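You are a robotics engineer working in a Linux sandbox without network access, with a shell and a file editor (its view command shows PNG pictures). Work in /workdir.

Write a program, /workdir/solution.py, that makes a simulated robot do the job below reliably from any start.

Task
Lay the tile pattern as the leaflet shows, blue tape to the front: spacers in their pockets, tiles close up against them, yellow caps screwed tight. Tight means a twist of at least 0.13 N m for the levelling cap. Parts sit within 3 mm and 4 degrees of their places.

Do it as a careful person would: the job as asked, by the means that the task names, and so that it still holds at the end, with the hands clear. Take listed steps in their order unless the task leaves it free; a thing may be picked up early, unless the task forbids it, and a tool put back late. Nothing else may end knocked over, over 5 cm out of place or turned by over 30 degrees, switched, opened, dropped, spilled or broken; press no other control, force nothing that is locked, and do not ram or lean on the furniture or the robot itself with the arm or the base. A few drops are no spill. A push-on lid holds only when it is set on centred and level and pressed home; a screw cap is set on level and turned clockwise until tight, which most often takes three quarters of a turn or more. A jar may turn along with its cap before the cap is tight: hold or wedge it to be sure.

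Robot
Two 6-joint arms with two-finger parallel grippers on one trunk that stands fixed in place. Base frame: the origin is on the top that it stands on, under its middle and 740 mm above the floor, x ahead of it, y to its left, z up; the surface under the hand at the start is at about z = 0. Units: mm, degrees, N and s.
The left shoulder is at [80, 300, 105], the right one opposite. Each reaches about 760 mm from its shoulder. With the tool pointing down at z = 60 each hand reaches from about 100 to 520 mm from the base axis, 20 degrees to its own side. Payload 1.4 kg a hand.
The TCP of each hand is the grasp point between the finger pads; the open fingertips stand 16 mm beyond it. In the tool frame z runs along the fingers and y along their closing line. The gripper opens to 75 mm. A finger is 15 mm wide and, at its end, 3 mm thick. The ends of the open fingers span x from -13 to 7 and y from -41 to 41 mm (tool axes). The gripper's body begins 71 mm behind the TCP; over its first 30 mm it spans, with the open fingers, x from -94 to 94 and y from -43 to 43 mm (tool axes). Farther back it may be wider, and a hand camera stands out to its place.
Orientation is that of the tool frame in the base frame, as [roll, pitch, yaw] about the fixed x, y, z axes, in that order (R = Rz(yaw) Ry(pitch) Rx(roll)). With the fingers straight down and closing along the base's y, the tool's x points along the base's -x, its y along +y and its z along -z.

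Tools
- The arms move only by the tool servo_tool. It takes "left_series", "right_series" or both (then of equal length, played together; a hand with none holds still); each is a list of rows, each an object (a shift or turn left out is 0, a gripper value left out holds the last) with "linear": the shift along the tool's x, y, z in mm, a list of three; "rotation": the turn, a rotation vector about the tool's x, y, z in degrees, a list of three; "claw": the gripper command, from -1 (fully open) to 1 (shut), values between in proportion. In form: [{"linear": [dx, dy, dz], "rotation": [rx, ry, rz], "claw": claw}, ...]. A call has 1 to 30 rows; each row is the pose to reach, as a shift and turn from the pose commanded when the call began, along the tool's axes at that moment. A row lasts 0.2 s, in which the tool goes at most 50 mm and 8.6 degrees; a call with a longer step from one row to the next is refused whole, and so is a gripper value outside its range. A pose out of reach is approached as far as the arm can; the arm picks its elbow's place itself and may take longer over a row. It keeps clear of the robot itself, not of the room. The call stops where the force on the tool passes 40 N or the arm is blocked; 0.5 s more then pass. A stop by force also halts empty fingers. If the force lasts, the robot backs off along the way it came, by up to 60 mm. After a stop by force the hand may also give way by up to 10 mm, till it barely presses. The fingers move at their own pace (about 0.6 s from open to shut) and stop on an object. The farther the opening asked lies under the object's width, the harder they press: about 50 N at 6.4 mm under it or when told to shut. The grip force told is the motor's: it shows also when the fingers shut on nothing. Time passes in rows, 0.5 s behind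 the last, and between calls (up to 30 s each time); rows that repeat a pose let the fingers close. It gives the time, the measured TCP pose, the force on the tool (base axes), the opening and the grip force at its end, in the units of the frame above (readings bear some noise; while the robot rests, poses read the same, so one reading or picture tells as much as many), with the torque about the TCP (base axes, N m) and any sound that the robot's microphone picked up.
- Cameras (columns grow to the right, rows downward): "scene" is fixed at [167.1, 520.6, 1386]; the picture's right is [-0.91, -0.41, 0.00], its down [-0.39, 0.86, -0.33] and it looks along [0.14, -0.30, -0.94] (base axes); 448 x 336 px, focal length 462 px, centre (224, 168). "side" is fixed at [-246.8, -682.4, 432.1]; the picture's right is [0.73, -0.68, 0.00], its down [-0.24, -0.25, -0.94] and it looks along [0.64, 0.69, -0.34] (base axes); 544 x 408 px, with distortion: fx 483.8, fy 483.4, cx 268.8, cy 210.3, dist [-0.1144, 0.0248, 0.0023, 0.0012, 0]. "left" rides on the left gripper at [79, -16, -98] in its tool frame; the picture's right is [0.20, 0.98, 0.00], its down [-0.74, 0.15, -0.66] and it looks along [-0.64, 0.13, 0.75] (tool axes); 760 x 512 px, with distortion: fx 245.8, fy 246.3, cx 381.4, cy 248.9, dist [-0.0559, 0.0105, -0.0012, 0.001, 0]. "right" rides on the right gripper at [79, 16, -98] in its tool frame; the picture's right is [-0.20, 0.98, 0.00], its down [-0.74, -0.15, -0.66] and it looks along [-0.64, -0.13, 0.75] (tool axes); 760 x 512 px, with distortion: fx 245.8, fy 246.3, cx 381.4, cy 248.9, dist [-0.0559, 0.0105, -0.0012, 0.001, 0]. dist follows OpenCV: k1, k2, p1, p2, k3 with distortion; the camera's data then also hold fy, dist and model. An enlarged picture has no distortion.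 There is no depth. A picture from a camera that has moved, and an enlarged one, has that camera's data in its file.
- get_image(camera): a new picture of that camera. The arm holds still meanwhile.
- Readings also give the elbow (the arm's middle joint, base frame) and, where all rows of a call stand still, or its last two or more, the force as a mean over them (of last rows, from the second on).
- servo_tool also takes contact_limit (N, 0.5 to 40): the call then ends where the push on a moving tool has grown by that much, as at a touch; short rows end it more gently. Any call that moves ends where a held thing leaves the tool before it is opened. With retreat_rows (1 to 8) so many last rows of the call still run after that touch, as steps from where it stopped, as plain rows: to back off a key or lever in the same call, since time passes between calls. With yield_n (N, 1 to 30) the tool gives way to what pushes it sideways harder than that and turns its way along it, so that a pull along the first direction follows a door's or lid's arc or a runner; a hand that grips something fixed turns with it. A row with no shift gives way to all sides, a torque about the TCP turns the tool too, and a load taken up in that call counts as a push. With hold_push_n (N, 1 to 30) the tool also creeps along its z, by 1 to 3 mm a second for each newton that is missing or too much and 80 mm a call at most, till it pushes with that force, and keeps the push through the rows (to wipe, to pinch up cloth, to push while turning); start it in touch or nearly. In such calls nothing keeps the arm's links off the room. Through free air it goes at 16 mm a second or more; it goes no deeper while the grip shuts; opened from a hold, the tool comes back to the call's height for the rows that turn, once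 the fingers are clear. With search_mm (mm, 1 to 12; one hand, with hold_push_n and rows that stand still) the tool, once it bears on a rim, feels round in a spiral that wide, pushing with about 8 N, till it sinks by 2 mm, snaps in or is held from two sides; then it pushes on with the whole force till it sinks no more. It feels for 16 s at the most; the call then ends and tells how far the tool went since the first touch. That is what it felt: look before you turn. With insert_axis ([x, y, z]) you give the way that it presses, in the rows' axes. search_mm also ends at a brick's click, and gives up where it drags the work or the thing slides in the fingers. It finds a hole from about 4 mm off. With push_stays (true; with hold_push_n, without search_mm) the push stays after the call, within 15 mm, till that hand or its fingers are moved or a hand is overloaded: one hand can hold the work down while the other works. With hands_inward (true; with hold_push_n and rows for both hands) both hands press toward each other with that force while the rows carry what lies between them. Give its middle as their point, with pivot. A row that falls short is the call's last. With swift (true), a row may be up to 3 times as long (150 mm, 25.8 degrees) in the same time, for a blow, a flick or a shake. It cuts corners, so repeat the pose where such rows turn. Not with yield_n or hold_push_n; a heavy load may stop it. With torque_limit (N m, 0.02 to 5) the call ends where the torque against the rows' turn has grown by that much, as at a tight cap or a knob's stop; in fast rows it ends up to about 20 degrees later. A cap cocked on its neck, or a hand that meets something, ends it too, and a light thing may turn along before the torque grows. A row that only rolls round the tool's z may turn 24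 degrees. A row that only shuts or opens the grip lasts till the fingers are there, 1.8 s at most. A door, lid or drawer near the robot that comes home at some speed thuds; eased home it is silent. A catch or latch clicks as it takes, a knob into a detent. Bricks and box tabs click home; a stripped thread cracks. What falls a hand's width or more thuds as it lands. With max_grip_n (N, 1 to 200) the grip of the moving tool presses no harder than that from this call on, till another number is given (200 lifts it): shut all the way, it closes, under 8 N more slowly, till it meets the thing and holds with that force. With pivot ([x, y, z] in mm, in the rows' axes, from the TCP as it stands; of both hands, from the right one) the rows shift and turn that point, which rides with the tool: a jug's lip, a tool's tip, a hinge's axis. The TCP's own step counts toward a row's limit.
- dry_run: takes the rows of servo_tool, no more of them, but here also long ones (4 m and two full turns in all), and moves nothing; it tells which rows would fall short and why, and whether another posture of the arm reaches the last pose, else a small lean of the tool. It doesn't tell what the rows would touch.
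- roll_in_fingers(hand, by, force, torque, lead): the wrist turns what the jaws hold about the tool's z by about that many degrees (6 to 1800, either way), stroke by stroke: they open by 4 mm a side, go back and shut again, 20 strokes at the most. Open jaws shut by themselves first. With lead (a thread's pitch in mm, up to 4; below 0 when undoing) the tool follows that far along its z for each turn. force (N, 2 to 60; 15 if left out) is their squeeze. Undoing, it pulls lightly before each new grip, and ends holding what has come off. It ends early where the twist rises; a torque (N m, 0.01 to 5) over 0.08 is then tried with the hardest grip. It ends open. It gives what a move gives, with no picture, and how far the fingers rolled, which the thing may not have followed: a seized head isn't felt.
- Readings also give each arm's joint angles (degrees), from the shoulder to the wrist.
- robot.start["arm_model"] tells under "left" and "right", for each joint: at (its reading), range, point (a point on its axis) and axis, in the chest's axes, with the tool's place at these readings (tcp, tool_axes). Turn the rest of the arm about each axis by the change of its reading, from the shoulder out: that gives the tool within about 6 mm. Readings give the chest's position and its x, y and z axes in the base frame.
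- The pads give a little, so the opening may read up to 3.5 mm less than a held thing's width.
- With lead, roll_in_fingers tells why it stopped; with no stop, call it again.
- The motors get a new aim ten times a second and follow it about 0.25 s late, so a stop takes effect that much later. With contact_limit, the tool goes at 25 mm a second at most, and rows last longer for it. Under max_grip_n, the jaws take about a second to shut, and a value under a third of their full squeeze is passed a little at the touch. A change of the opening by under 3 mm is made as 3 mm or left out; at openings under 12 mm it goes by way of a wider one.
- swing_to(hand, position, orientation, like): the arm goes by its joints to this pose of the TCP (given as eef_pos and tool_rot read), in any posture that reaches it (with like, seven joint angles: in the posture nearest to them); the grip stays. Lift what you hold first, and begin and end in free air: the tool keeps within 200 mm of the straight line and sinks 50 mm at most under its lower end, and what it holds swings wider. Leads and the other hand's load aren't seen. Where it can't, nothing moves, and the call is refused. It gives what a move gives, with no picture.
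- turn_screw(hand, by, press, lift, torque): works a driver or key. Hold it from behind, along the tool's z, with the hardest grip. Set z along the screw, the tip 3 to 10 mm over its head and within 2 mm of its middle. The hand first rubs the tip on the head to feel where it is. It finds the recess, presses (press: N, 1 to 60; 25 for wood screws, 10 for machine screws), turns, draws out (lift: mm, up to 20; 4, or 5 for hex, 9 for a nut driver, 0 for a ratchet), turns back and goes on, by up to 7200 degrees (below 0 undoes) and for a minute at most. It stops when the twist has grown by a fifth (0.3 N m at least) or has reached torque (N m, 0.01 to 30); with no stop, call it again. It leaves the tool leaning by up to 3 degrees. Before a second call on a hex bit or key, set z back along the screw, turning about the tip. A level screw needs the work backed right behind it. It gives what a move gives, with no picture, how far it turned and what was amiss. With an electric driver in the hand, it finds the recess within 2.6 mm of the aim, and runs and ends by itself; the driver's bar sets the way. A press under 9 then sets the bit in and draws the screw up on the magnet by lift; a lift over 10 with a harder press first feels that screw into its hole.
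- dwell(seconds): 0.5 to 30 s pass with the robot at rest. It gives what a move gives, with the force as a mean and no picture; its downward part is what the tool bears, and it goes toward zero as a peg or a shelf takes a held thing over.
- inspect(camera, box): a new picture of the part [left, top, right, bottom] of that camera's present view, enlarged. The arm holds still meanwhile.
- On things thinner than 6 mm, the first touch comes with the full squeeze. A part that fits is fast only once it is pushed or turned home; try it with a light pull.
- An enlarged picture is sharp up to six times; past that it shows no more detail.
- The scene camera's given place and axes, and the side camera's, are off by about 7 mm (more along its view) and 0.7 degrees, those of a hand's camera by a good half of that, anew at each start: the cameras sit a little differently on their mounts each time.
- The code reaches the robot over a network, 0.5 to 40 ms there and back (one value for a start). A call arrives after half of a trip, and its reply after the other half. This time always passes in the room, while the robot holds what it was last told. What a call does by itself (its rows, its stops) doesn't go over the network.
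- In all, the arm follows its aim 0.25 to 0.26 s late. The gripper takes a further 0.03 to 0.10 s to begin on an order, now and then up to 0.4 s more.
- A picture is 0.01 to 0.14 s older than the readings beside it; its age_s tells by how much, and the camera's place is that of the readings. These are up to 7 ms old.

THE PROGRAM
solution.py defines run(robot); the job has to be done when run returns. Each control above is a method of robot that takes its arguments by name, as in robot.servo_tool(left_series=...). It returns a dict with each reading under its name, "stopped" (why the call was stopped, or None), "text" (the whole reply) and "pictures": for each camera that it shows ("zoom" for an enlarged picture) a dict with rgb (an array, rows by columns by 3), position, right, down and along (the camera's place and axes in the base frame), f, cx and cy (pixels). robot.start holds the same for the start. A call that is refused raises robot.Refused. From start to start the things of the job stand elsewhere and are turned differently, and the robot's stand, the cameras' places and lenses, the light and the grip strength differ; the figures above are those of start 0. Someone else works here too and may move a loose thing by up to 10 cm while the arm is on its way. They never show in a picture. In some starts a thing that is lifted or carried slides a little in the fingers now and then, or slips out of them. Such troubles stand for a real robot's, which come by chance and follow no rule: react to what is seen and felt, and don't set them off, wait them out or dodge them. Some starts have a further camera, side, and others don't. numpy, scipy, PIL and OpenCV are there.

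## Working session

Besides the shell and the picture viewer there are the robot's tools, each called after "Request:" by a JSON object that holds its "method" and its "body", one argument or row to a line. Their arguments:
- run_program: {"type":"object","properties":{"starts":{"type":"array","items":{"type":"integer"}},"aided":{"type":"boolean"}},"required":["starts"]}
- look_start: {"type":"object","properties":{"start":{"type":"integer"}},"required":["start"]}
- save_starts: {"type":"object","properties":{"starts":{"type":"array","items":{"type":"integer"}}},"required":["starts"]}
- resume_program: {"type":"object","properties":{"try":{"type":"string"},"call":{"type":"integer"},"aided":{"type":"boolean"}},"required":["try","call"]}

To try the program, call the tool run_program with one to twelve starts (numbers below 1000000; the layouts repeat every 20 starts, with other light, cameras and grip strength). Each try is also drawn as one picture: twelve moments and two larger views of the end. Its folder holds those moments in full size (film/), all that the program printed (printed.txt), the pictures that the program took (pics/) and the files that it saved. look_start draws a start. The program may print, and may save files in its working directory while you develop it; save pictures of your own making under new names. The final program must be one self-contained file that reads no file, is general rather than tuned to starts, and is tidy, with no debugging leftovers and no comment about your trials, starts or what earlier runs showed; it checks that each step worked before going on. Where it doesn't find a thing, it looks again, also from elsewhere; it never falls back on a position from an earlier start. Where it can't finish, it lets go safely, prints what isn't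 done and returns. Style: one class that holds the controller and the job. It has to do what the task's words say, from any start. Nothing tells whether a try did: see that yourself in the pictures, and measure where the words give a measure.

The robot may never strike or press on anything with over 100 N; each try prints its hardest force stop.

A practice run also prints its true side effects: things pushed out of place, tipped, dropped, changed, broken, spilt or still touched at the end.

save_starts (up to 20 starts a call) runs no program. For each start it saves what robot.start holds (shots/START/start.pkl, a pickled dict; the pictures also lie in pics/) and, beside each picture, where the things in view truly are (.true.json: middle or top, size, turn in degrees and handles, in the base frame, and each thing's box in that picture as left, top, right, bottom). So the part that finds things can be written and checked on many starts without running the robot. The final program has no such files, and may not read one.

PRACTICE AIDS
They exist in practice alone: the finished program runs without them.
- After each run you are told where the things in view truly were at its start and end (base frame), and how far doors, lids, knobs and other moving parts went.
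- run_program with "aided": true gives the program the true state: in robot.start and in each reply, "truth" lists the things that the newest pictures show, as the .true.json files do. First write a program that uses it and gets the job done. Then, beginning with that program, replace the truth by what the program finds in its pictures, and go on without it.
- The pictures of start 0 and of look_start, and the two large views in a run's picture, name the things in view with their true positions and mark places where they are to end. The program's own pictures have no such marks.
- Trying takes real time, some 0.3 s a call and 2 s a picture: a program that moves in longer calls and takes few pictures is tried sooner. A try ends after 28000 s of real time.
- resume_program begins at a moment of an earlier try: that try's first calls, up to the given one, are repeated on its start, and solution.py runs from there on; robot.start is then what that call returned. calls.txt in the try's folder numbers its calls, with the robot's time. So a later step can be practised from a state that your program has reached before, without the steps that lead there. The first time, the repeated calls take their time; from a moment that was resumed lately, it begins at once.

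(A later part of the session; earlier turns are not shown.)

Request:
{"method": "run_program", "body": {
  "starts": [17,18,19,2,4,8],
  "aided": true
}}

```text
start 17: the program ran to its end; ended at 1246 s after 575 calls; force stops 0; side effects: none; picture: runs/029_start17/film.png
truly, at the start (base frame, mm): backer board middle [320.0, -60.0, 23.0], turned -90.0 degrees; glazed tile middle [320.0, 325.0, 23.0], turned -90.0 degrees; glazed tile middle [215.0, 195.0, 23.0], turned -90.0 degrees; glazed tile middle [320.0, -315.0, 23.0], turned -90.0 degrees; glazed tile middle [425.0, 195.0, 23.0], turned -90.0 degrees; glazed tile middle [425.0, -315.0, 23.0], turned -90.0 degrees; glazed tile middle [215.0, 325.0, 23.0], turned -90.0 degrees; glazed tile middle [215.0, -315.0, 23.0], turned -90.0 degrees; glazed tile middle [320.0, 195.0, 23.0], turned -90.0 degrees; glazed tile middle [425.0, 325.0, 23.0], turned -90.0 degrees; levelling spacer middle [200.0, -410.0, 32.0], turned -90.0 degrees; levelling spacer middle [280.0, -410.0, 32.0], turned -90.0 degrees; levelling spacer middle [360.0, -410.0, 32.0], turned -90.0 degrees; levelling spacer middle [440.0, -410.0, 32.0], turned -90.0 degrees; levelling cap middle [193.0, -479.0, 24.0], turned -72.0 degrees; levelling cap middle [280.0, -472.0, 24.0], turned -90.0 degrees
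truly, at the end (base frame, mm): backer board middle [320.0, -60.0, 23.0], turned -90.0 degrees; glazed tile middle [322.0, -164.0, 29.0], turned 92.0 degrees; glazed tile middle [380.0, 44.0, 29.0], turned -90.0 degrees; glazed tile middle [260.0, -164.0, 29.0], turned 90.0 degrees; glazed tile middle [320.0, 44.0, 29.0], turned 90.0 degrees; glazed tile middle [375.0, -164.0, 29.0], turned 90.0 degrees; glazed tile middle [261.0, 44.0, 29.0], turned 90.0 degrees; glazed tile middle [263.0, -60.0, 29.0], turned -90.0 degrees; glazed tile middle [379.0, -60.0, 29.0], turned 90.0 degrees; glazed tile middle [320.0, -60.0, 29.0], turned 90.0 degrees; levelling spacer middle [293.0, -112.0, 41.0], turned 90.0 degrees; levelling spacer middle [347.0, -112.0, 41.0], turned 90.0 degrees; levelling spacer middle [347.0, -8.0, 41.0], turned -180.0 degrees; levelling spacer middle [293.0, -8.0, 41.0], turned -180.0 degrees; levelling cap middle [347.0, -8.0, 56.0], turned -167.0 degrees; levelling cap middle [347.0, -112.0, 56.0], turned 171.0 degrees
24 242s] strays after 1 zooms | spacer 257.1 -26.0 27.4 yaw 38 tilt 0
[124 242s] stand up spacer 356.4 -47.9 41.1 tilt 114 dir 97 left h 1 cost 108 lean 32, 48 left 34 at 260.7 48.6 72.1
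[136 274s] strays after 1 zooms | spacer 265.0 46.7 28.2 yaw 39 tilt 0
[158 320s]   lost/put spacer 323.3 -87.2 86.4 on board 16.0 -8.3
[161 323s] strays after 1 zooms | spacer 311.9 -70.4 26.3 yaw 49 tilt 0
[182 366s]   lost/put spacer 290.4 -146.2 86.9 on board 74.8 -35.0
[185 370s] strays after 1 zooms | spacer 281.5 -184.4 25.9 yaw 13 tilt 0
[258 513s]   lost/put cream 396.0 167.8 90.1 on board -243.4 54.4
[261 516s] strays after 1 zooms | cream 409.7 197.5 25.1 yaw 38 tilt 5
[317 631s]   lost/put red 383.1 -71.3 79.5 on board -4.6 53.0
[321 640s] strays after 1 zooms | red 391.0 -36.5 32.4 yaw 93 tilt 8
   STOP 375 stopped in row 5 (right hand): the held thing left the tool; the commanded pose is now the measured one
[375 757s] SETBACK stopped in row 5 (right hand): the held thing left the tool; the commanded pose is now the
[375 757s]   lost/put green 212.8 -324.0 82.9 on board 255.5 -106.6
[378 762s] strays after 1 zooms | green 210.9 -322.1 17.6 yaw 87 tilt 0
   STOP 383 stopped in row 5 (right hand): the held thing left the tool; the commanded pose is now the measured one
[383 778s] SETBACK stopped in row 5 (right hand): the held thing left the tool; the commanded pose is now the
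[383 778s]   lost/put green 212.2 -321.6 78.4 on board 253.2 -107.3
[389 783s] strays after 4 zooms | green 213.1 -324.1 17.5 yaw 87 tilt 0
[433 944s] NOT FOUND ['green']
[453 983s]   lost/put cap 325.3 -281.6 87.8 on board 209.4 3.7
[456 985s] strays after 1 zooms | cap 319.7 -329.0 30.3 yaw -24 tilt 104
[456 985s] stand up cap 319.7 -329.0 30.3 tilt 104 dir 71 right h 0 cost 103 lean 32, 48 left 24 at 280.1 29.7 77.7
[470 1018s] strays after 1 zooms | cap 280.7 31.9 36.6 yaw 0 tilt 0
[494 1066s]   lost/put cap 397.1 -318.3 85.0 on board 241.6 79.0
[497 1068s] strays after 1 zooms | cap 405.7 -392.1 29.7 yaw -1 tilt 104
[497 1068s] stand up cap 405.7 -392.1 29.7 tilt 104 dir -91 right h 0 cost 92 lean 32, 48 left 24 at 279.4 29.0 78.3
[509 1103s] strays after 1 zooms | cap 283.5 20.9 36.5 yaw 0 tilt 0
[530 1156s]   lost/put cap 293.6 -395.2 86.3 on board 324.3 -21.3
[533 1159s] strays after 1 zooms | cap 282.2 -439.1 13.2 yaw -0 tilt 0
[554 1206s]   lost/put cap 210.8 -434.5 86.7 on board 367.4 -103.1
[557 1210s] strays after 1 zooms | cap 195.4 -459.1 13.3 yaw -0 tilt 0
[575 1246s] end

start 18: the program ran to its end; ended at 1772 s after 743 calls; force stops 0; side effects: none; picture: runs/029_start18/film.png
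truly, at the start (base frame, mm): backer board middle [370.0, 40.0, 23.0], turned -90.0 degrees; glazed tile middle [370.0, 425.0, 23.0], turned -90.0 degrees; glazed tile middle [265.0, 295.0, 23.0], turned -90.0 degrees; glazed tile middle [370.0, -215.0, 23.0], turned -90.0 degrees; glazed tile middle [475.0, 295.0, 23.0], turned -90.0 degrees; glazed tile middle [475.0, -215.0, 23.0], turned -90.0 degrees; glazed tile middle [265.0, 425.0, 23.0], turned -90.0 degrees; glazed tile middle [265.0, -215.0, 23.0], turned -90.0 degrees; glazed tile middle [370.0, 295.0, 23.0], turned -90.0 degrees; glazed tile middle [475.0, 425.0, 23.0], turned -90.0 degrees; levelling spacer middle [236.0, -298.0, 32.0], turned 106.0 degrees; levelling spacer middle [330.0, -310.0, 32.0], turned -90.0 degrees; levelling spacer middle [410.0, -310.0, 32.0], turned -90.0 degrees; levelling spacer middle [490.0, -310.0, 32.0], turned -90.0 degrees; levelling cap middle [245.0, -381.0, 24.0], turned 171.0 degrees; levelling cap middle [330.0, -372.0, 24.0], turned -90.0 degrees
truly, at the end (base frame, mm): backer board middle [370.0, 40.0, 23.0], turned -90.0 degrees; glazed tile middle [363.0, -5.0, 40.0], turned 90.0 degrees; glazed tile middle [430.0, 145.0, 29.0], turned 90.0 degrees; glazed tile middle [432.0, -64.0, 29.0], turned 91.0 degrees; glazed tile middle [370.0, 144.0, 29.0], turned -91.0 degrees; glazed tile middle [476.0, -215.0, 23.0], turned -91.0 degrees; glazed tile middle [312.0, 144.0, 29.0], turned 90.0 degrees; glazed tile middle [310.0, 40.0, 29.0], turned 89.0 degrees; glazed tile middle [430.0, 40.0, 29.0], turned 90.0 degrees; glazed tile middle [475.0, 425.0, 23.0], turned -90.0 degrees; levelling spacer middle [327.0, -11.0, 40.0], turned 4.0 degrees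; levelling spacer middle [402.0, -11.0, 42.0], turned 0.0 degrees; levelling spacer middle [397.0, 92.0, 41.0], turned -180.0 degrees; levelling spacer middle [343.0, 92.0, 41.0], turned -90.0 degrees; levelling cap middle [261.0, -327.0, 24.0], turned 154.0 degrees; levelling cap middle [343.0, 92.0, 56.0], turned -94.0 degrees
NOT FOUND ['red']
[254 586s] SETBACK no tile can be brought to its place
[260 616s] strays after 4 zooms | cream 367.7 0.5 38.3 yaw 87 tilt 27
[266 636s] strays after 4 zooms | cream 388.8 -201.2 20.9 yaw 93 tilt 0
[279 679s] strays after 4 zooms | red 361.2 311.6 21.0 yaw 94 tilt 0
[321 822s] STEP FAILED tile enough calls
[325 837s]   lost/put red 361.7 311.5 21.7 on board -258.0 -1.3
[388 972s] SETBACK no tile can be brought to its place
[396 984s] strays after 4 zooms | cream 493.8 -197.4 21.0 yaw 93 tilt 0
[403 1011s] strays after 4 zooms | cream 368.1 0.8 37.9 yaw 87 tilt 26
[410 1037s] strays after 4 zooms | green 284.5 -206.2 21.2 yaw 93 tilt 0
[450 1189s] NOT FOUND ['cream']
[458 1226s]   lost/put cream 438.3 -136.8 103.6 on board 196.2 51.1
[473 1260s] SETBACK no tile can be brought to its place
[474 1265s] STEP FAILED tile a tile is nowhere to be seen
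[501 1326s]   lost/put cap 358.3 77.7 88.3 on board -21.9 -14.5
[504 1328s] strays after 1 zooms | cap 319.0 51.0 36.4 yaw 0 tilt 0
[531 1379s]   lost/put cap 351.7 -66.3 90.1 on board 121.2 -30.7
[544 1403s] strays after 1 zooms | cap 330.1 -156.5 42.3 yaw -76 tilt 103
[544 1403s] stand up cap 330.1 -156.5 42.3 tilt 103 dir 30 right h 0 cost 136 lean 8, 48 left 47 at 319.5 47.7 79.7
[546 1409s] SETBACK the cap is not where it was
[550 1412s] strays after 1 zooms | cap 330.8 -158.6 42.0 yaw -51 tilt 112
[550 1412s] stand up cap 330.8 -158.6 42.0 tilt 112 dir 54 right h 0 cost 166 lean 8, 48 left 56 at 319.5 47.7 79.7
[557 1427s] SETBACK the fingers missed the cap
[560 1431s] strays after 1 zooms | cap 331.6 -215.4 31.6 yaw -74 tilt 104
[560 1431s] stand up cap 331.6 -215.4 31.6 tilt 104 dir 33 right h 0 cost 144 lean 16, 48 left 40 at 319.5 47.7 79.7
[574 1462s] strays after 1 zooms | cap 325.6 32.9 37.2 yaw 0 tilt 0
[602 1512s]   lost/put cap 353.0 -14.7 89.0 on board 69.3 -24.6
[605 1517s] strays after 1 zooms | cap 402.5 -53.2 44.8 yaw -44 tilt 106
[605 1517s] stand up cap 402.5 -53.2 44.8 tilt 106 dir -122 right h 1 cost 146 lean 32, 48 left 26 at 317.8 47.3 79.4
[618 1546s] strays after 1 zooms | cap 322.0 34.9 37.0 yaw 0 tilt 0
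[642 1601s]   lost/put cap 303.3 -271.2 89.0 on board 320.0 -94.0
[645 1602s] strays after 1 zooms | cap 289.1 -318.3 15.5 yaw 0 tilt 0
[694 1679s] SETBACK the cap does not go down
[698 1688s]   lost/put cap 290.6 -319.4 16.2 on board 370.3 -102.3
[736 1759s] STEP FAILED cap enough calls
[740 1768s]   lost/put cap 290.0 -320.5 16.0 on board 371.2 -104.5
[743 1772s] end

start 19: the program ran to its end; ended at 812 s after 421 calls; force stops 0; side effects: none; picture: runs/029_start19/film.png
truly, at the start (base frame, mm): backer board middle [320.0, 40.0, 23.0], turned -90.0 degrees; glazed tile middle [320.0, 425.0, 23.0], turned -90.0 degrees; glazed tile middle [215.0, 295.0, 23.0], turned -90.0 degrees; glazed tile middle [320.0, -215.0, 23.0], turned -90.0 degrees; glazed tile middle [425.0, 295.0, 23.0], turned -90.0 degrees; glazed tile middle [425.0, -215.0, 23.0], turned -90.0 degrees; glazed tile middle [215.0, 425.0, 23.0], turned -90.0 degrees; glazed tile middle [215.0, -215.0, 23.0], turned -90.0 degrees; glazed tile middle [320.0, 295.0, 23.0], turned -90.0 degrees; glazed tile middle [425.0, 425.0, 23.0], turned -90.0 degrees; levelling spacer middle [200.0, -310.0, 32.0], turned -90.0 degrees; levelling spacer middle [280.0, -310.0, 32.0], turned -90.0 degrees; levelling spacer middle [360.0, -310.0, 32.0], turned -90.0 degrees; levelling spacer middle [440.0, -310.0, 32.0], turned -90.0 degrees; levelling cap middle [200.0, -372.0, 24.0], turned -90.0 degrees; levelling cap middle [261.0, -377.0, 24.0], turned 5.0 degrees
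truly, at the end (base frame, mm): backer board middle [320.0, 40.0, 23.0], turned -90.0 degrees; glazed tile middle [321.0, -64.0, 29.0], turned 90.0 degrees; glazed tile middle [321.0, 144.0, 29.0], turned 90.0 degrees; glazed tile middle [263.0, -64.0, 29.0], turned 90.0 degrees; glazed tile middle [379.0, 144.0, 29.0], turned 90.0 degrees; glazed tile middle [380.0, -64.0, 29.0], turned 90.0 degrees; glazed tile middle [378.0, 42.0, 29.0], turned 90.0 degrees; glazed tile middle [262.0, 39.0, 29.0], turned 90.0 degrees; glazed tile middle [262.0, 144.0, 29.0], turned 90.0 degrees; glazed tile middle [321.0, 40.0, 29.0], turned 89.0 degrees; levelling spacer middle [347.0, -12.0, 41.0], turned -180.0 degrees; levelling spacer middle [280.0, -214.0, 24.0], turned -17.0 degrees; levelling spacer middle [293.0, -12.0, 41.0], turned -178.0 degrees; levelling spacer middle [293.0, 92.0, 41.0], turned -180.0 degrees; levelling cap middle [347.0, -12.0, 56.0], turned -167.0 degrees; levelling cap middle [293.0, -12.0, 56.0], turned -115.0 degrees
[69 136s]   lost/put spacer 288.4 -194.8 88.3 on board 235.9 -36.7
[123 224s] NOT FOUND ['spacer']
[168 312s] STEP FAILED spacer a spacer is nowhere to be seen
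[294 570s]   lost/put cream 261.8 -96.0 89.0 on board 137.0 -63.5
[297 571s] strays after 1 zooms | cream 259.9 -111.5 36.0 yaw 53 tilt 0
[341 659s]   lost/put cap 288.0 -219.8 90.0 on board 260.7 -37.6
[344 661s] strays after 1 zooms | cap 277.0 -267.2 14.9 yaw 0 tilt 0
[364 702s]   lost/put cap 257.8 -310.2 87.4 on board 351.5 -68.4
[367 706s] strays after 1 zooms | cap 225.1 -358.2 15.5 yaw 0 tilt 0
[401 772s] SETBACK the fingers missed the cap
[404 777s] strays after 1 zooms | cap 441.9 -317.6 15.4 yaw 0 tilt 0
[421 812s] end

start 2: the program ran to its end; ended at 1365 s after 675 calls; force stops 0; side effects: none; picture: runs/029_start2/film.png
truly, at the start (base frame, mm): backer board middle [370.0, 40.0, 23.0], turned -90.0 degrees; glazed tile middle [370.0, 425.0, 23.0], turned -90.0 degrees; glazed tile middle [265.0, 295.0, 23.0], turned -90.0 degrees; glazed tile middle [370.0, -215.0, 23.0], turned -90.0 degrees; glazed tile middle [475.0, 295.0, 23.0], turned -90.0 degrees; glazed tile middle [475.0, -215.0, 23.0], turned -90.0 degrees; glazed tile middle [265.0, 425.0, 23.0], turned -90.0 degrees; glazed tile middle [265.0, -215.0, 23.0], turned -90.0 degrees; glazed tile middle [370.0, 295.0, 23.0], turned -90.0 degrees; glazed tile middle [475.0, 425.0, 23.0], turned -90.0 degrees; levelling spacer middle [250.0, -310.0, 32.0], turned -90.0 degrees; levelling spacer middle [330.0, -310.0, 32.0], turned -90.0 degrees; levelling spacer middle [393.0, -293.0, 32.0], turned -109.0 degrees; levelling spacer middle [490.0, -310.0, 32.0], turned -90.0 degrees; levelling cap middle [250.0, -372.0, 24.0], turned -90.0 degrees; levelling cap middle [330.0, -372.0, 24.0], turned -90.0 degrees
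truly, at the end (base frame, mm): backer board middle [370.0, 40.0, 23.0], turned -90.0 degrees; glazed tile middle [371.0, -64.0, 29.0], turned 90.0 degrees; glazed tile middle [430.0, 144.0, 29.0], turned 90.0 degrees; glazed tile middle [370.0, -215.0, 23.0], turned -90.0 degrees; glazed tile middle [371.0, 145.0, 29.0], turned 90.0 degrees; glazed tile middle [311.0, -64.0, 29.0], turned 90.0 degrees; glazed tile middle [312.0, 144.0, 29.0], turned 90.0 degrees; glazed tile middle [310.0, 40.0, 29.0], turned 90.0 degrees; glazed tile middle [370.0, 295.0, 23.0], turned -90.0 degrees; glazed tile middle [371.0, 41.0, 29.0], turned 90.0 degrees; levelling spacer middle [398.0, 92.0, 41.0], turned -90.0 degrees; levelling spacer middle [398.0, -12.0, 41.0], turned -91.0 degrees; levelling spacer middle [343.0, -12.0, 41.0], turned -178.0 degrees; levelling spacer middle [427.0, -14.0, 45.0], turned -80.0 degrees; levelling cap middle [398.0, -12.0, 56.0], turned -15.0 degrees; levelling cap middle [398.0, 92.0, 56.0], turned -82.0 degrees
-241.0 88.3 on board 282.3 -24.9
[123 246s] strays after 1 zooms | spacer 359.6 -281.2 15.3 yaw -19 tilt 0
[146 290s]   lost/put spacer 368.9 42.4 85.3 on board -0.5 -19.8
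[177 344s] SETBACK the spacer is not where it was
[215 412s] strays after 2 zooms | spacer 409.5 -30.9 33.1 yaw 37 tilt 83
[215 412s] SETBACK no spacer can be brought to its place
[253 478s] strays after 4 zooms | spacer 409.2 -32.0 33.7 yaw 36 tilt 83
[274 528s] NOT FOUND ['spacer']
[274 528s] SETBACK no spacer can be brought to its place
[274 528s] STEP FAILED spacer a spacer is nowhere to be seen
[374 724s] SETBACK the hand is held up
[379 737s]   lost/put cream 495.3 -213.6 20.6 on board 255.3 105.8
[391 762s] SETBACK the hand is held up
[395 769s]   lost/put cream 492.7 -214.7 19.9 on board 256.7 103.4
[408 801s] SETBACK the hand is held up
[413 814s]   lost/put cream 490.9 -218.5 20.1 on board 260.8 101.8
[422 834s]   lost/put cream 477.5 -174.1 88.4 on board 216.9 88.3
[425 839s] strays after 1 zooms | cream 488.0 -220.3 20.1 yaw 92 tilt 0
[434 868s] SETBACK the hand is held up
[439 882s]   lost/put cream 488.9 -220.6 20.3 on board 262.6 99.1
[449 904s] SETBACK the hand is held up
[453 910s]   lost/put cream 484.7 -220.0 20.1 on board 261.8 95.2
[465 942s] SETBACK the hand is held up
[470 955s]   lost/put cream 481.0 -224.4 20.5 on board 266.9 91.4
[480 978s] SETBACK the hand is held up
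[480 978s] STEP FAILED tile the hand is held up
[484 985s]   lost/put cream 477.9 -224.3 21.1 on board 266.5 88.4
[523 1067s]   lost/put green 324.9 7.9 89.7 on board 33.0 -64.9
[527 1075s] strays after 1 zooms | green 311.6 -25.5 36.7 yaw 65 tilt 0
[563 1154s]   lost/put cap 385.6 80.9 90.8 on board -39.6 -4.7
[566 1158s] strays after 1 zooms | cap 372.4 64.1 52.9 yaw 180 tilt 104
[589 1203s]   lost/put cap 415.7 -35.2 89.6 on board 77.6 25.5
[592 1205s] strays after 1 zooms | cap 410.3 -140.8 21.3 yaw 0 tilt 22
[592 1205s] stand up cap 410.3 -140.8 21.3 tilt 22 dir -89 right h 1 cost 14 lean 24, 0 left 2 at 331.1 -61.9 82.6
[603 1228s] strays after 1 zooms | cap 333.0 -63.5 36.1 yaw -0 tilt 0
[638 1295s] SETBACK no cap can be brought to its place
[643 1304s] strays after 1 zooms | cap 372.1 63.9 53.7 yaw 180 tilt 104
[643 1304s] SETBACK no cap can be brought to its place
[648 1309s] strays after 3 zooms | cap 372.5 63.4 53.6 yaw 180 tilt 104
[673 1358s] NOT FOUND ['cap']
[673 1358s] SETBACK no cap can be brought to its place
[673 1358s] STEP FAILED cap a cap is nowhere to be seen
[675 1365s] end

start 4: the program ran to its end; ended at 1111 s after 546 calls; force stops 0; side effects: none; picture: runs/029_start4/film.png
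truly, at the start (base frame, mm): backer board middle [320.0, 90.0, 23.0], turned -90.0 degrees; glazed tile middle [320.0, 475.0, 23.0], turned -90.0 degrees; glazed tile middle [215.0, 345.0, 23.0], turned -90.0 degrees; glazed tile middle [320.0, -165.0, 23.0], turned -90.0 degrees; glazed tile middle [425.0, 345.0, 23.0], turned -90.0 degrees; glazed tile middle [425.0, -165.0, 23.0], turned -90.0 degrees; glazed tile middle [215.0, 475.0, 23.0], turned -90.0 degrees; glazed tile middle [215.0, -165.0, 23.0], turned -90.0 degrees; glazed tile middle [320.0, 345.0, 23.0], turned -90.0 degrees; glazed tile middle [425.0, 475.0, 23.0], turned -90.0 degrees; levelling spacer middle [216.0, -261.0, 32.0], turned 22.0 degrees; levelling spacer middle [280.0, -260.0, 32.0], turned -90.0 degrees; levelling spacer middle [360.0, -260.0, 32.0], turned -90.0 degrees; levelling spacer middle [456.0, -260.0, 32.0], turned 170.0 degrees; levelling cap middle [200.0, -322.0, 24.0], turned -90.0 degrees; levelling cap middle [280.0, -322.0, 24.0], turned -90.0 degrees
truly, at the end (base frame, mm): backer board middle [320.0, 90.0, 23.0], turned -90.0 degrees; glazed tile middle [320.0, -14.0, 29.0], turned 90.0 degrees; glazed tile middle [379.0, 194.0, 29.0], turned 90.0 degrees; glazed tile middle [260.0, -14.0, 29.0], turned -90.0 degrees; glazed tile middle [319.0, 194.0, 29.0], turned 90.0 degrees; glazed tile middle [379.0, -13.0, 29.0], turned -90.0 degrees; glazed tile middle [379.0, 91.0, 29.0], turned 90.0 degrees; glazed tile middle [262.0, 90.0, 29.0], turned -90.0 degrees; glazed tile middle [261.0, 194.0, 29.0], turned 90.0 degrees; glazed tile middle [320.0, 90.0, 29.0], turned 90.0 degrees; levelling spacer middle [347.0, 38.0, 41.0], turned -90.0 degrees;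 levelling spacer middle [293.0, 142.0, 41.0], turned -180.0 degrees; levelling spacer middle [293.0, 38.0, 41.0], turned -180.0 degrees; levelling spacer middle [347.0, 142.0, 41.0], turned 92.0 degrees; levelling cap middle [293.0, 38.0, 56.0], turned -105.0 degrees; levelling cap middle [293.0, 142.0, 56.0], turned -111.0 degrees
[133 274s]   lost/put spacer 321.4 -126.7 89.1 on board 216.2 16.2
[136 275s] strays after 1 zooms | spacer 378.2 -103.8 18.0 yaw 15 tilt 0
[144 295s] SETBACK the fingers missed the spacer
[148 303s] strays after 1 zooms | spacer 367.5 -104.6 18.0 yaw -21 tilt 0
[151 315s] SETBACK the spacer is not where it was
[156 324s] strays after 1 zooms | spacer 367.4 -104.6 18.3 yaw -21 tilt 0
[178 368s]   lost/put spacer 264.2 -180.6 88.5 on board 269.8 -42.0
[195 394s] strays after 3 zooms | spacer 327.7 -135.6 27.6 yaw -20 tilt 58
[195 394s] stand up spacer 327.7 -135.6 27.6 tilt 58 dir -0 right h 0 cost 31 lean 8, 48 left 2 at 235.4 29.9 74.4
[197 403s] SETBACK the spacer is not where it was
[201 406s] strays after 1 zooms | spacer 265.9 -197.7 36.0 yaw 12 tilt 86
[201 406s] stand up spacer 265.9 -197.7 36.0 tilt 86 dir 16 right h 0 cost 77 lean 24, 48 left 14 at 235.4 29.9 74.4
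[260 522s]   lost/put red 291.4 325.3 90.5 on board -236.4 -17.1
[270 544s] strays after 2 zooms | red 301.3 367.7 34.0 yaw 50 tilt 0
[337 682s]   lost/put cream 364.1 -111.5 89.5 on board 200.7 56.6
[340 686s] strays after 1 zooms | cream 374.9 -123.0 28.1 yaw 136 tilt 13
[410 825s]   lost/put green 230.1 -93.3 88.5 on board 182.1 -77.2
[413 827s] strays after 1 zooms | green 207.0 -155.9 21.8 yaw 90 tilt 0
[438 890s]   lost/put cap 301.6 -94.0 92.5 on board 182.9 -6.4
[441 894s] strays after 1 zooms | cap 308.9 -162.8 16.7 yaw -0 tilt 0
[460 938s] SETBACK the cap is not where it was
[464 942s] strays after 1 zooms | cap 246.0 -261.5 17.1 yaw 0 tilt 0
[471 961s]   lost/put cap 278.9 36.9 84.6 on board 51.7 -28.9
[475 969s] strays after 1 zooms | cap 284.8 12.3 38.2 yaw 0 tilt 0
[499 1018s]   lost/put cap 345.2 -131.8 90.2 on board 220.5 37.9
[502 1020s] strays after 1 zooms | cap 372.3 -188.8 22.1 yaw 1 tilt 17
[524 1063s]   lost/put cap 273.3 -46.3 90.0 on board 134.9 -33.2
[527 1067s] strays after 1 zooms | cap 270.3 -101.8 16.7 yaw -0 tilt 0
[546 1111s] end

start 8: the program ran to its end; ended at 1640 s after 841 calls; force stops 0; side effects: none; picture: runs/029_start8/film.png
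truly, at the start (base frame, mm): backer board middle [320.0, 90.0, 23.0], turned -90.0 degrees; glazed tile middle [320.0, 475.0, 23.0], turned -90.0 degrees; glazed tile middle [215.0, 345.0, 23.0], turned -90.0 degrees; glazed tile middle [320.0, -165.0, 23.0], turned -90.0 degrees; glazed tile middle [425.0, 345.0, 23.0], turned -90.0 degrees; glazed tile middle [425.0, -165.0, 23.0], turned -90.0 degrees; glazed tile middle [215.0, 475.0, 23.0], turned -90.0 degrees; glazed tile middle [215.0, -165.0, 23.0], turned -90.0 degrees; glazed tile middle [320.0, 345.0, 23.0], turned -90.0 degrees; glazed tile middle [425.0, 475.0, 23.0], turned -90.0 degrees; levelling spacer middle [200.0, -260.0, 32.0], turned -90.0 degrees; levelling spacer middle [280.0, -260.0, 32.0], turned -90.0 degrees; levelling spacer middle [360.0, -260.0, 32.0], turned -90.0 degrees; levelling spacer middle [440.0, -260.0, 32.0], turned -90.0 degrees; levelling cap middle [200.0, -322.0, 24.0], turned -90.0 degrees; levelling cap middle [261.0, -313.0, 24.0], turned 31.0 degrees
truly, at the end (base frame, mm): backer board middle [320.0, 88.0, 23.0], turned -90.0 degrees; glazed tile middle [320.0, 475.0, 23.0], turned -90.0 degrees; glazed tile middle [215.0, 345.0, 23.0], turned -90.0 degrees; glazed tile middle [320.0, -165.0, 23.0], turned -90.0 degrees; glazed tile middle [328.0, 187.0, 33.0], turned -112.0 degrees; glazed tile middle [264.0, -16.0, 29.0], turned 90.0 degrees; glazed tile middle [214.0, 476.0, 23.0], turned -90.0 degrees; glazed tile middle [215.0, -165.0, 23.0], turned -90.0 degrees; glazed tile middle [319.0, 347.0, 23.0], turned -90.0 degrees; glazed tile middle [425.0, 475.0, 23.0], turned -90.0 degrees; levelling spacer middle [293.0, 36.0, 41.0], turned -180.0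 degrees; levelling spacer middle [346.0, 140.0, 40.0], turned -1.0 degrees; levelling spacer middle [347.0, 36.0, 41.0], turned -180.0 degrees; levelling spacer middle [293.0, 140.0, 41.0], turned -90.0 degrees; levelling cap middle [293.0, 140.0, 56.0], turned -16.0 degrees; levelling cap middle [290.0, -133.0, 37.0], turned -57.0 degrees
CK the tile does not go down
   STOP 323 stopped in row 7 (left hand): the held thing left the tool; the commanded pose is now the measured one
[323 570s] SETBACK stopped in row 7 (left hand): the held thing left the tool; the commanded pose is now the 
[323 570s]   lost/put green 317.9 183.1 87.2 on board -96.8 -8.8
[329 575s] strays after 4 zooms | cream 321.3 188.3 27.7 yaw 78 tilt 7
[353 664s] STEP FAILED tile enough calls
[371 729s] NOT FOUND ['green']
[419 821s] SETBACK the tile does not go down
[424 834s]   lost/put green 331.1 187.8 27.4 on board -100.4 5.0
[471 908s] SETBACK the tile does not go down
[476 922s]   lost/put green 329.1 185.2 28.4 on board -98.2 3.3
[488 950s] SETBACK the tile is not seen in the fingers
[493 964s]   lost/put green 334.7 184.9 28.4 on board -97.0 8.8
[524 1022s] STEP FAILED tile enough calls
[529 1036s]   lost/put green 334.5 182.4 28.6 on board -95.4 8.2
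   STOP 538 stopped in row 6 (left hand): the held thing left the tool; the commanded pose is now the measured one
[538 1056s] SETBACK stopped in row 6 (left hand): the held thing left the tool; the commanded pose is now the 
[538 1056s]   lost/put green 327.6 183.3 76.4 on board -96.7 1.2
[599 1156s] SETBACK the tile does not go down
[604 1168s]   lost/put red 326.5 348.5 18.5 on board -262.8 2.1
[645 1225s] SETBACK the tile does not go down
[650 1237s]   lost/put red 214.7 479.5 20.7 on board -394.4 -108.1
[695 1306s] SETBACK the tile does not go down
[700 1320s]   lost/put red 328.4 349.3 18.9 on board -263.2 3.0
[700 1320s] STEP FAILED tile enough calls
[709 1341s]   lost/put cap 317.6 -92.3 86.1 on board 177.7 -16.0
[712 1344s] strays after 1 zooms | cap 377.8 -97.7 28.7 yaw 6 tilt 104
[712 1344s] stand up cap 377.8 -97.7 28.7 tilt 104 dir -84 right h 0 cost 132 lean 32, 48 left 24 at 279.4 -22.9 75.4
[723 1375s] strays after 1 zooms | cap 284.9 -29.9 32.2 yaw -0 tilt 0
[730 1394s] SETBACK the fingers missed the cap
[735 1404s] strays after 1 zooms | cap 285.1 -29.2 33.0 yaw -0 tilt 0
[759 1468s] NOT FOUND ['cap']
[763 1480s] SETBACK the fingers missed the cap
[786 1527s]   lost/put cap 254.2 -293.5 84.4 on board 377.5 -77.2
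[789 1529s] strays after 1 zooms | cap 256.4 -283.7 12.5 yaw 0 tilt 0
[813 1581s]   lost/put cap 267.3 -256.0 84.3 on board 340.2 -62.3
[816 1583s] strays after 1 zooms | cap 271.3 -258.4 12.3 yaw 0 tilt 0
[839 1634s]   lost/put cap 326.9 -116.0 86.2 on board 203.3 -0.5
[839 1634s] STEP FAILED cap a cap is nowhere to be seen
[841 1640s] end
```

```bash
cd /workdir; cat > dev/n.sh <<'E'
# sh dev/n.sh RUN from to [all]
cd /workdir; awk -v a=$2 -v b=$3 '{n=substr($1,2)+0} n>=a&&n<=b' runs/$1/notes.txt | (if [ -z "$4" ]; then grep -v "aim x\|  sight\|  check\|  lower"; else cat; fi) | cut -c1-${5:-170}
E
head -30 runs/029_start8/printed.txt | cut -c1-150; sh dev/n.sh 029_start8 60 235 all | grep -v "aim x"
```

```text
[25 38s] SETBACK the left arm can't be calibrated
[117 220s]   lost/put spacer 255.4 -202.8 86.1 on board 289.2 -72.5
[120 224s] strays after 1 zooms | spacer 220.3 -253.6 13.0 yaw 2 tilt 0
[157 288s]   lost/put spacer 315.3 -231.8 84.9 on board 318.7 -12.3
[160 291s] strays after 1 zooms | spacer 300.0 -255.7 13.0 yaw 0 tilt 0
[192 352s]   lost/put green 324.6 191.0 83.3 on board -104.0 -0.6
[195 356s] strays after 1 zooms | green 321.2 205.4 28.1 yaw 105 tilt 5
[242 429s] SETBACK the tile does not go down
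[247 442s]   lost/put green 314.4 203.5 29.2 on board -115.2 -13.4
[258 462s] SETBACK the tile is not seen in the fingers
[263 476s]   lost/put green 309.9 198.7 28.9 on board -110.6 -18.3
   STOP 271 stopped in row 7 (left hand): the held thing left the tool; the commanded pose is now the measured one
[271 490s] SETBACK stopped in row 7 (left hand): the held thing left the tool; the commanded pose is now the 
[271 490s]   lost/put green 302.9 198.5 72.8 on board -110.6 -25.3
[274 492s] strays after 1 zooms | green 308.3 195.8 28.3 yaw 116 tilt 5
[322 568s] SETBACK the tile does not go down
   STOP 323 stopped in row 7 (left hand): the held thing left the tool; the commanded pose is now the measured one
[323 570s] SETBACK stopped in row 7 (left hand): the held thing left the tool; the commanded pose is now the 
[323 570s]   lost/put green 317.9 183.1 87.2 on board -96.8 -8.8
[329 575s] strays after 4 zooms | cream 321.3 188.3 27.7 yaw 78 tilt 7
[353 664s] STEP FAILED tile enough calls
[371 729s] NOT FOUND ['green']
[419 821s] SETBACK the tile does not go down
[424 834s]   lost/put green 331.1 187.8 27.4 on board -100.4 5.0
[471 908s] SETBACK the tile does not go down
[476 922s]   lost/put green 329.1 185.2 28.4 on board -98.2 3.3
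[488 950s] SETBACK the tile is not seen in the fingers
[493 964s]   lost/put green 334.7 184.9 28.4 on board -97.0 8.8
[524 1022s] STEP FAILED tile enough calls
[529 1036s]   lost/put green 334.5 182.4 28.6 on board -95.4 8.2
[60 96s] survey 352.8 344.7 0 6 missing ['spacer', 'cap', 'green', 'red', 'cream']
[80 138s] survey 456.0 -172.6 0 10 missing ['spacer', 'cap', 'green', 'red']
[82 142s] survey 456.0 -322.6 0 10 missing ['spacer', 'cap', 'green', 'red']
[84 145s] survey 356.0 -322.6 0 14 missing ['spacer', 'cap', 'green', 'red']
[86 148s] survey 256.0 -322.6 0 16 missing ['green', 'red']
[88 153s] survey 256.0 -172.6 0 17 missing ['red']
[90 156s] survey 356.0 -172.6 0 17 missing ['red']
[93 164s] survey 426.2 477.4 70 17 missing ['red']
[95 168s] survey 324.7 346.5 70 17 missing []
[95 168s] bring spacer 367.1 -262.2 right cost 3 lean 0 to 52.0 27.0 -4.0 
[100 182s]   took; seen off 3.0 -1.8 -1.9 -0.3 -0.3 -0.4 width 6.3
[104 196s]   sight q 0.60 0.38 inhand 0.2 0.3 -0.6 0.3 0.3 -0.0 | board 0.8 0.7 -0.8 0.2 -0.3 -0.2 | off -1.4 -1.7 8.7 -0.1 0.5 0.7 | F 3.0 3.3 1.2
[106 200s]   lower (7, -4, 6.4) calls 1 0.1 1.2 1.2 0.1 0.1 0.2 F 0.7 1.2 4.5
[110 202s]   check q 0.64 0.61 52.5 27.6 -3.8 0.0 0.0 0.1
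[110 202s] bring spacer 208.2 -262.8 right cost 1 lean 0 to 52.0 -27.0 -4.0 
[115 217s]   took; seen off 0.8 0.1 -1.2 -0.3 -0.2 0.2 width 6.0
[117 220s] DROP spacer row 8 of 21 256.2 -203.5 124.9
[117 220s] SETBACK the held thing left the tool (test)
[120 224s] survey 255.4 -202.8 0 17 missing []
[120 224s] bring spacer 220.3 -253.6 right cost 5 lean 0 to 52.0 -27.0 -4.0 
[124 235s]   took; seen off 0.9 0.0 0.1 -0.2 -0.4 -0.1 width 6.3
[127 241s]   sight q 0.66 0.65 inhand -0.2 0.3 -0.5 0.0 0.4 0.4 | board -0.9 1.4 1.1 -0.1 0.6 -0.0 | off 1.1 1.6 11.4 0.3 -0.1 0.3 | F 1.5 2.3 1.6
[131 248s]   lower (7, -4, 6.4) calls 3 -0.7 -0.7 0.4 -0.5 0.5 0.2 F 2.1 1.7 4.1
[135 250s]   check q 0.63 0.64 52.1 -26.8 -3.4 -0.1 0.0 0.0
[135 250s] bring spacer 446.6 -262.6 right cost 17 lean 16 to -52.0 -27.0 -4.0 
[139 259s]   took; seen off 2.0 -2.0 -2.0 -0.1 -0.2 -0.5 width 6.3
[142 265s]   sight q 0.73 0.73 inhand 0.3 0.4 0.0 -0.2 -0.0 0.0 | board 0.6 2.1 -0.5 0.2 0.1 -0.3 | off -4.6 1.2 8.6 -0.7 0.7 0.4 | F -2.0 -3.6 -1.5
[147 273s]   lower (7, -4, 6.4) calls 3 -1.7 0.6 0.8 0.5 -0.1 0.1 F 1.9 2.2 3.5
[151 276s]   check q 0.59 0.65 -52.1 -27.6 -3.5 -0.2 0.1 90.0
[151 276s] bring spacer 288.7 -262.7 right cost 23 lean 20 to -52.0 27.0 -4.0 
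[155 285s]   took; seen off 0.5 -2.8 -2.4 -0.5 -0.2 -0.1 width 6.3
[157 288s] DROP spacer row 7 of 24 313.0 -235.0 122.4
[157 288s] SETBACK the held thing left the tool (test)
[160 291s] survey 315.3 -231.8 0 17 missing []
[160 291s] bring spacer 300.0 -255.7 right cost 27 lean 20 to -52.0 27.0 -4.0 
[164 302s]   took; seen off 0.1 0.7 -0.1 -0.5 -0.3 0.1 width 6.3
[167 308s]   sight q 0.70 0.70 inhand 0.3 -0.0 0.8 -0.9 -0.6 1.9 | board 0.0 1.3 0.1 0.1 0.2 -0.2 | off 0.7 1.7 9.7 -0.6 -0.4 2.0 | F -1.5 -2.6 -1.8
[175 318s]   sight q 0.73 0.73 inhand 0.0 -0.0 -0.1 0.1 0.2 0.8 | board -0.2 -0.7 0.3 0.0 -0.1 0.1 | off -1.5 -1.4 5.5 0.4 0.0 0.5 | F 3.1 4.4 1.6
[178 323s]   lower (7, -4, 6.4) calls 9 -0.2 0.7 -0.3 -0.3 -0.4 -0.4 F -3.0 -4.4 -1.6
[182 325s]   check q 0.52 0.68 -51.5 26.9 -3.2 -0.2 -0.3 -179.7
[182 325s] bring green 427.2 349.4 left cost 3 lean 0 to -104.0 0.0 0.0 
[189 342s]   took; seen off -0.1 -2.1 3.0 -0.4 0.1 0.5 width 49.2
[192 352s] DROP tile row 24 of 28 324.8 190.7 102.6
[192 352s] SETBACK the held thing left the tool (test)
[195 356s] survey 324.6 191.0 0 17 missing []
[195 356s] bring green 321.2 205.4 left cost 5 lean 0 to -104.0 0.0 0.0 
[202 374s]   took; seen off -0.0 0.2 1.1 0.4 -0.6 -0.1 width 50.4
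[206 383s]   sight q 0.72 0.37 inhand -1.9 2.3 0.0 0.6 -0.1 3.6 | board -1.8 5.4 1.5 0.1 0.0 1.1 | off -2.3 -1.3 29.4 -0.4 0.5 3.0 | F 0.5 -0.1 -0.5
[210 391s]   lower (39, 28, 4.5) calls 1 -0.0 0.4 27.1 -0.1 -0.0 0.0 F 0.2 -0.3 -0.3
[216 397s]   sight q 0.76 0.76 inhand -0.2 -0.1 -0.2 0.0 -0.0 -0.6 | board -0.3 -0.6 -0.6 -0.3 0.2 0.0 | off 0.1 2.0 13.3 0.5 -0.4 -0.9 | F -0.1 0.8 -2.4
[224 406s]   sight q 0.77 0.77 inhand -0.0 0.0 -0.0 0.1 0.2 -0.1 | board 0.4 -0.0 0.4 0.0 0.0 -0.0 | off -1.2 1.0 13.1 0.3 -0.1 -0.4 | F -0.1 -1.0 -3.7
[232 416s]   sight q 0.77 0.77 inhand -0.0 -0.0 -0.0 0.0 0.2 -0.1 | board 0.8 -0.2 -0.4 0.1 0.0 -0.1 | off 0.6 -1.3 12.0 0.0 -0.0 -0.1 | F -0.5 0.9 -1.2
```

```bash
cd /workdir && ls && wc -l src/*.py && ls runs | tail -20
```

```text
__pycache__
dev
pics
runs
shots
solution.py
src
start0
tmp
  127 src/a_head.py
  149 src/b_shapes.py
  366 src/c_vision.py
  157 src/d_kin.py
  143 src/e_motion.py
  253 src/f_look.py
  132 src/g_plan.py
  307 src/h_work.py
    4 src/z_run.py
 1638 total
021_start5
021_start7
022_start305
022_start307
022_start310
022_start313
022_start314
022_start315
023_start5
024_start2
025_start7
026_start5
027_start305
028_start305
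029_start17
029_start18
029_start19
029_start2
029_start4
029_start8
```

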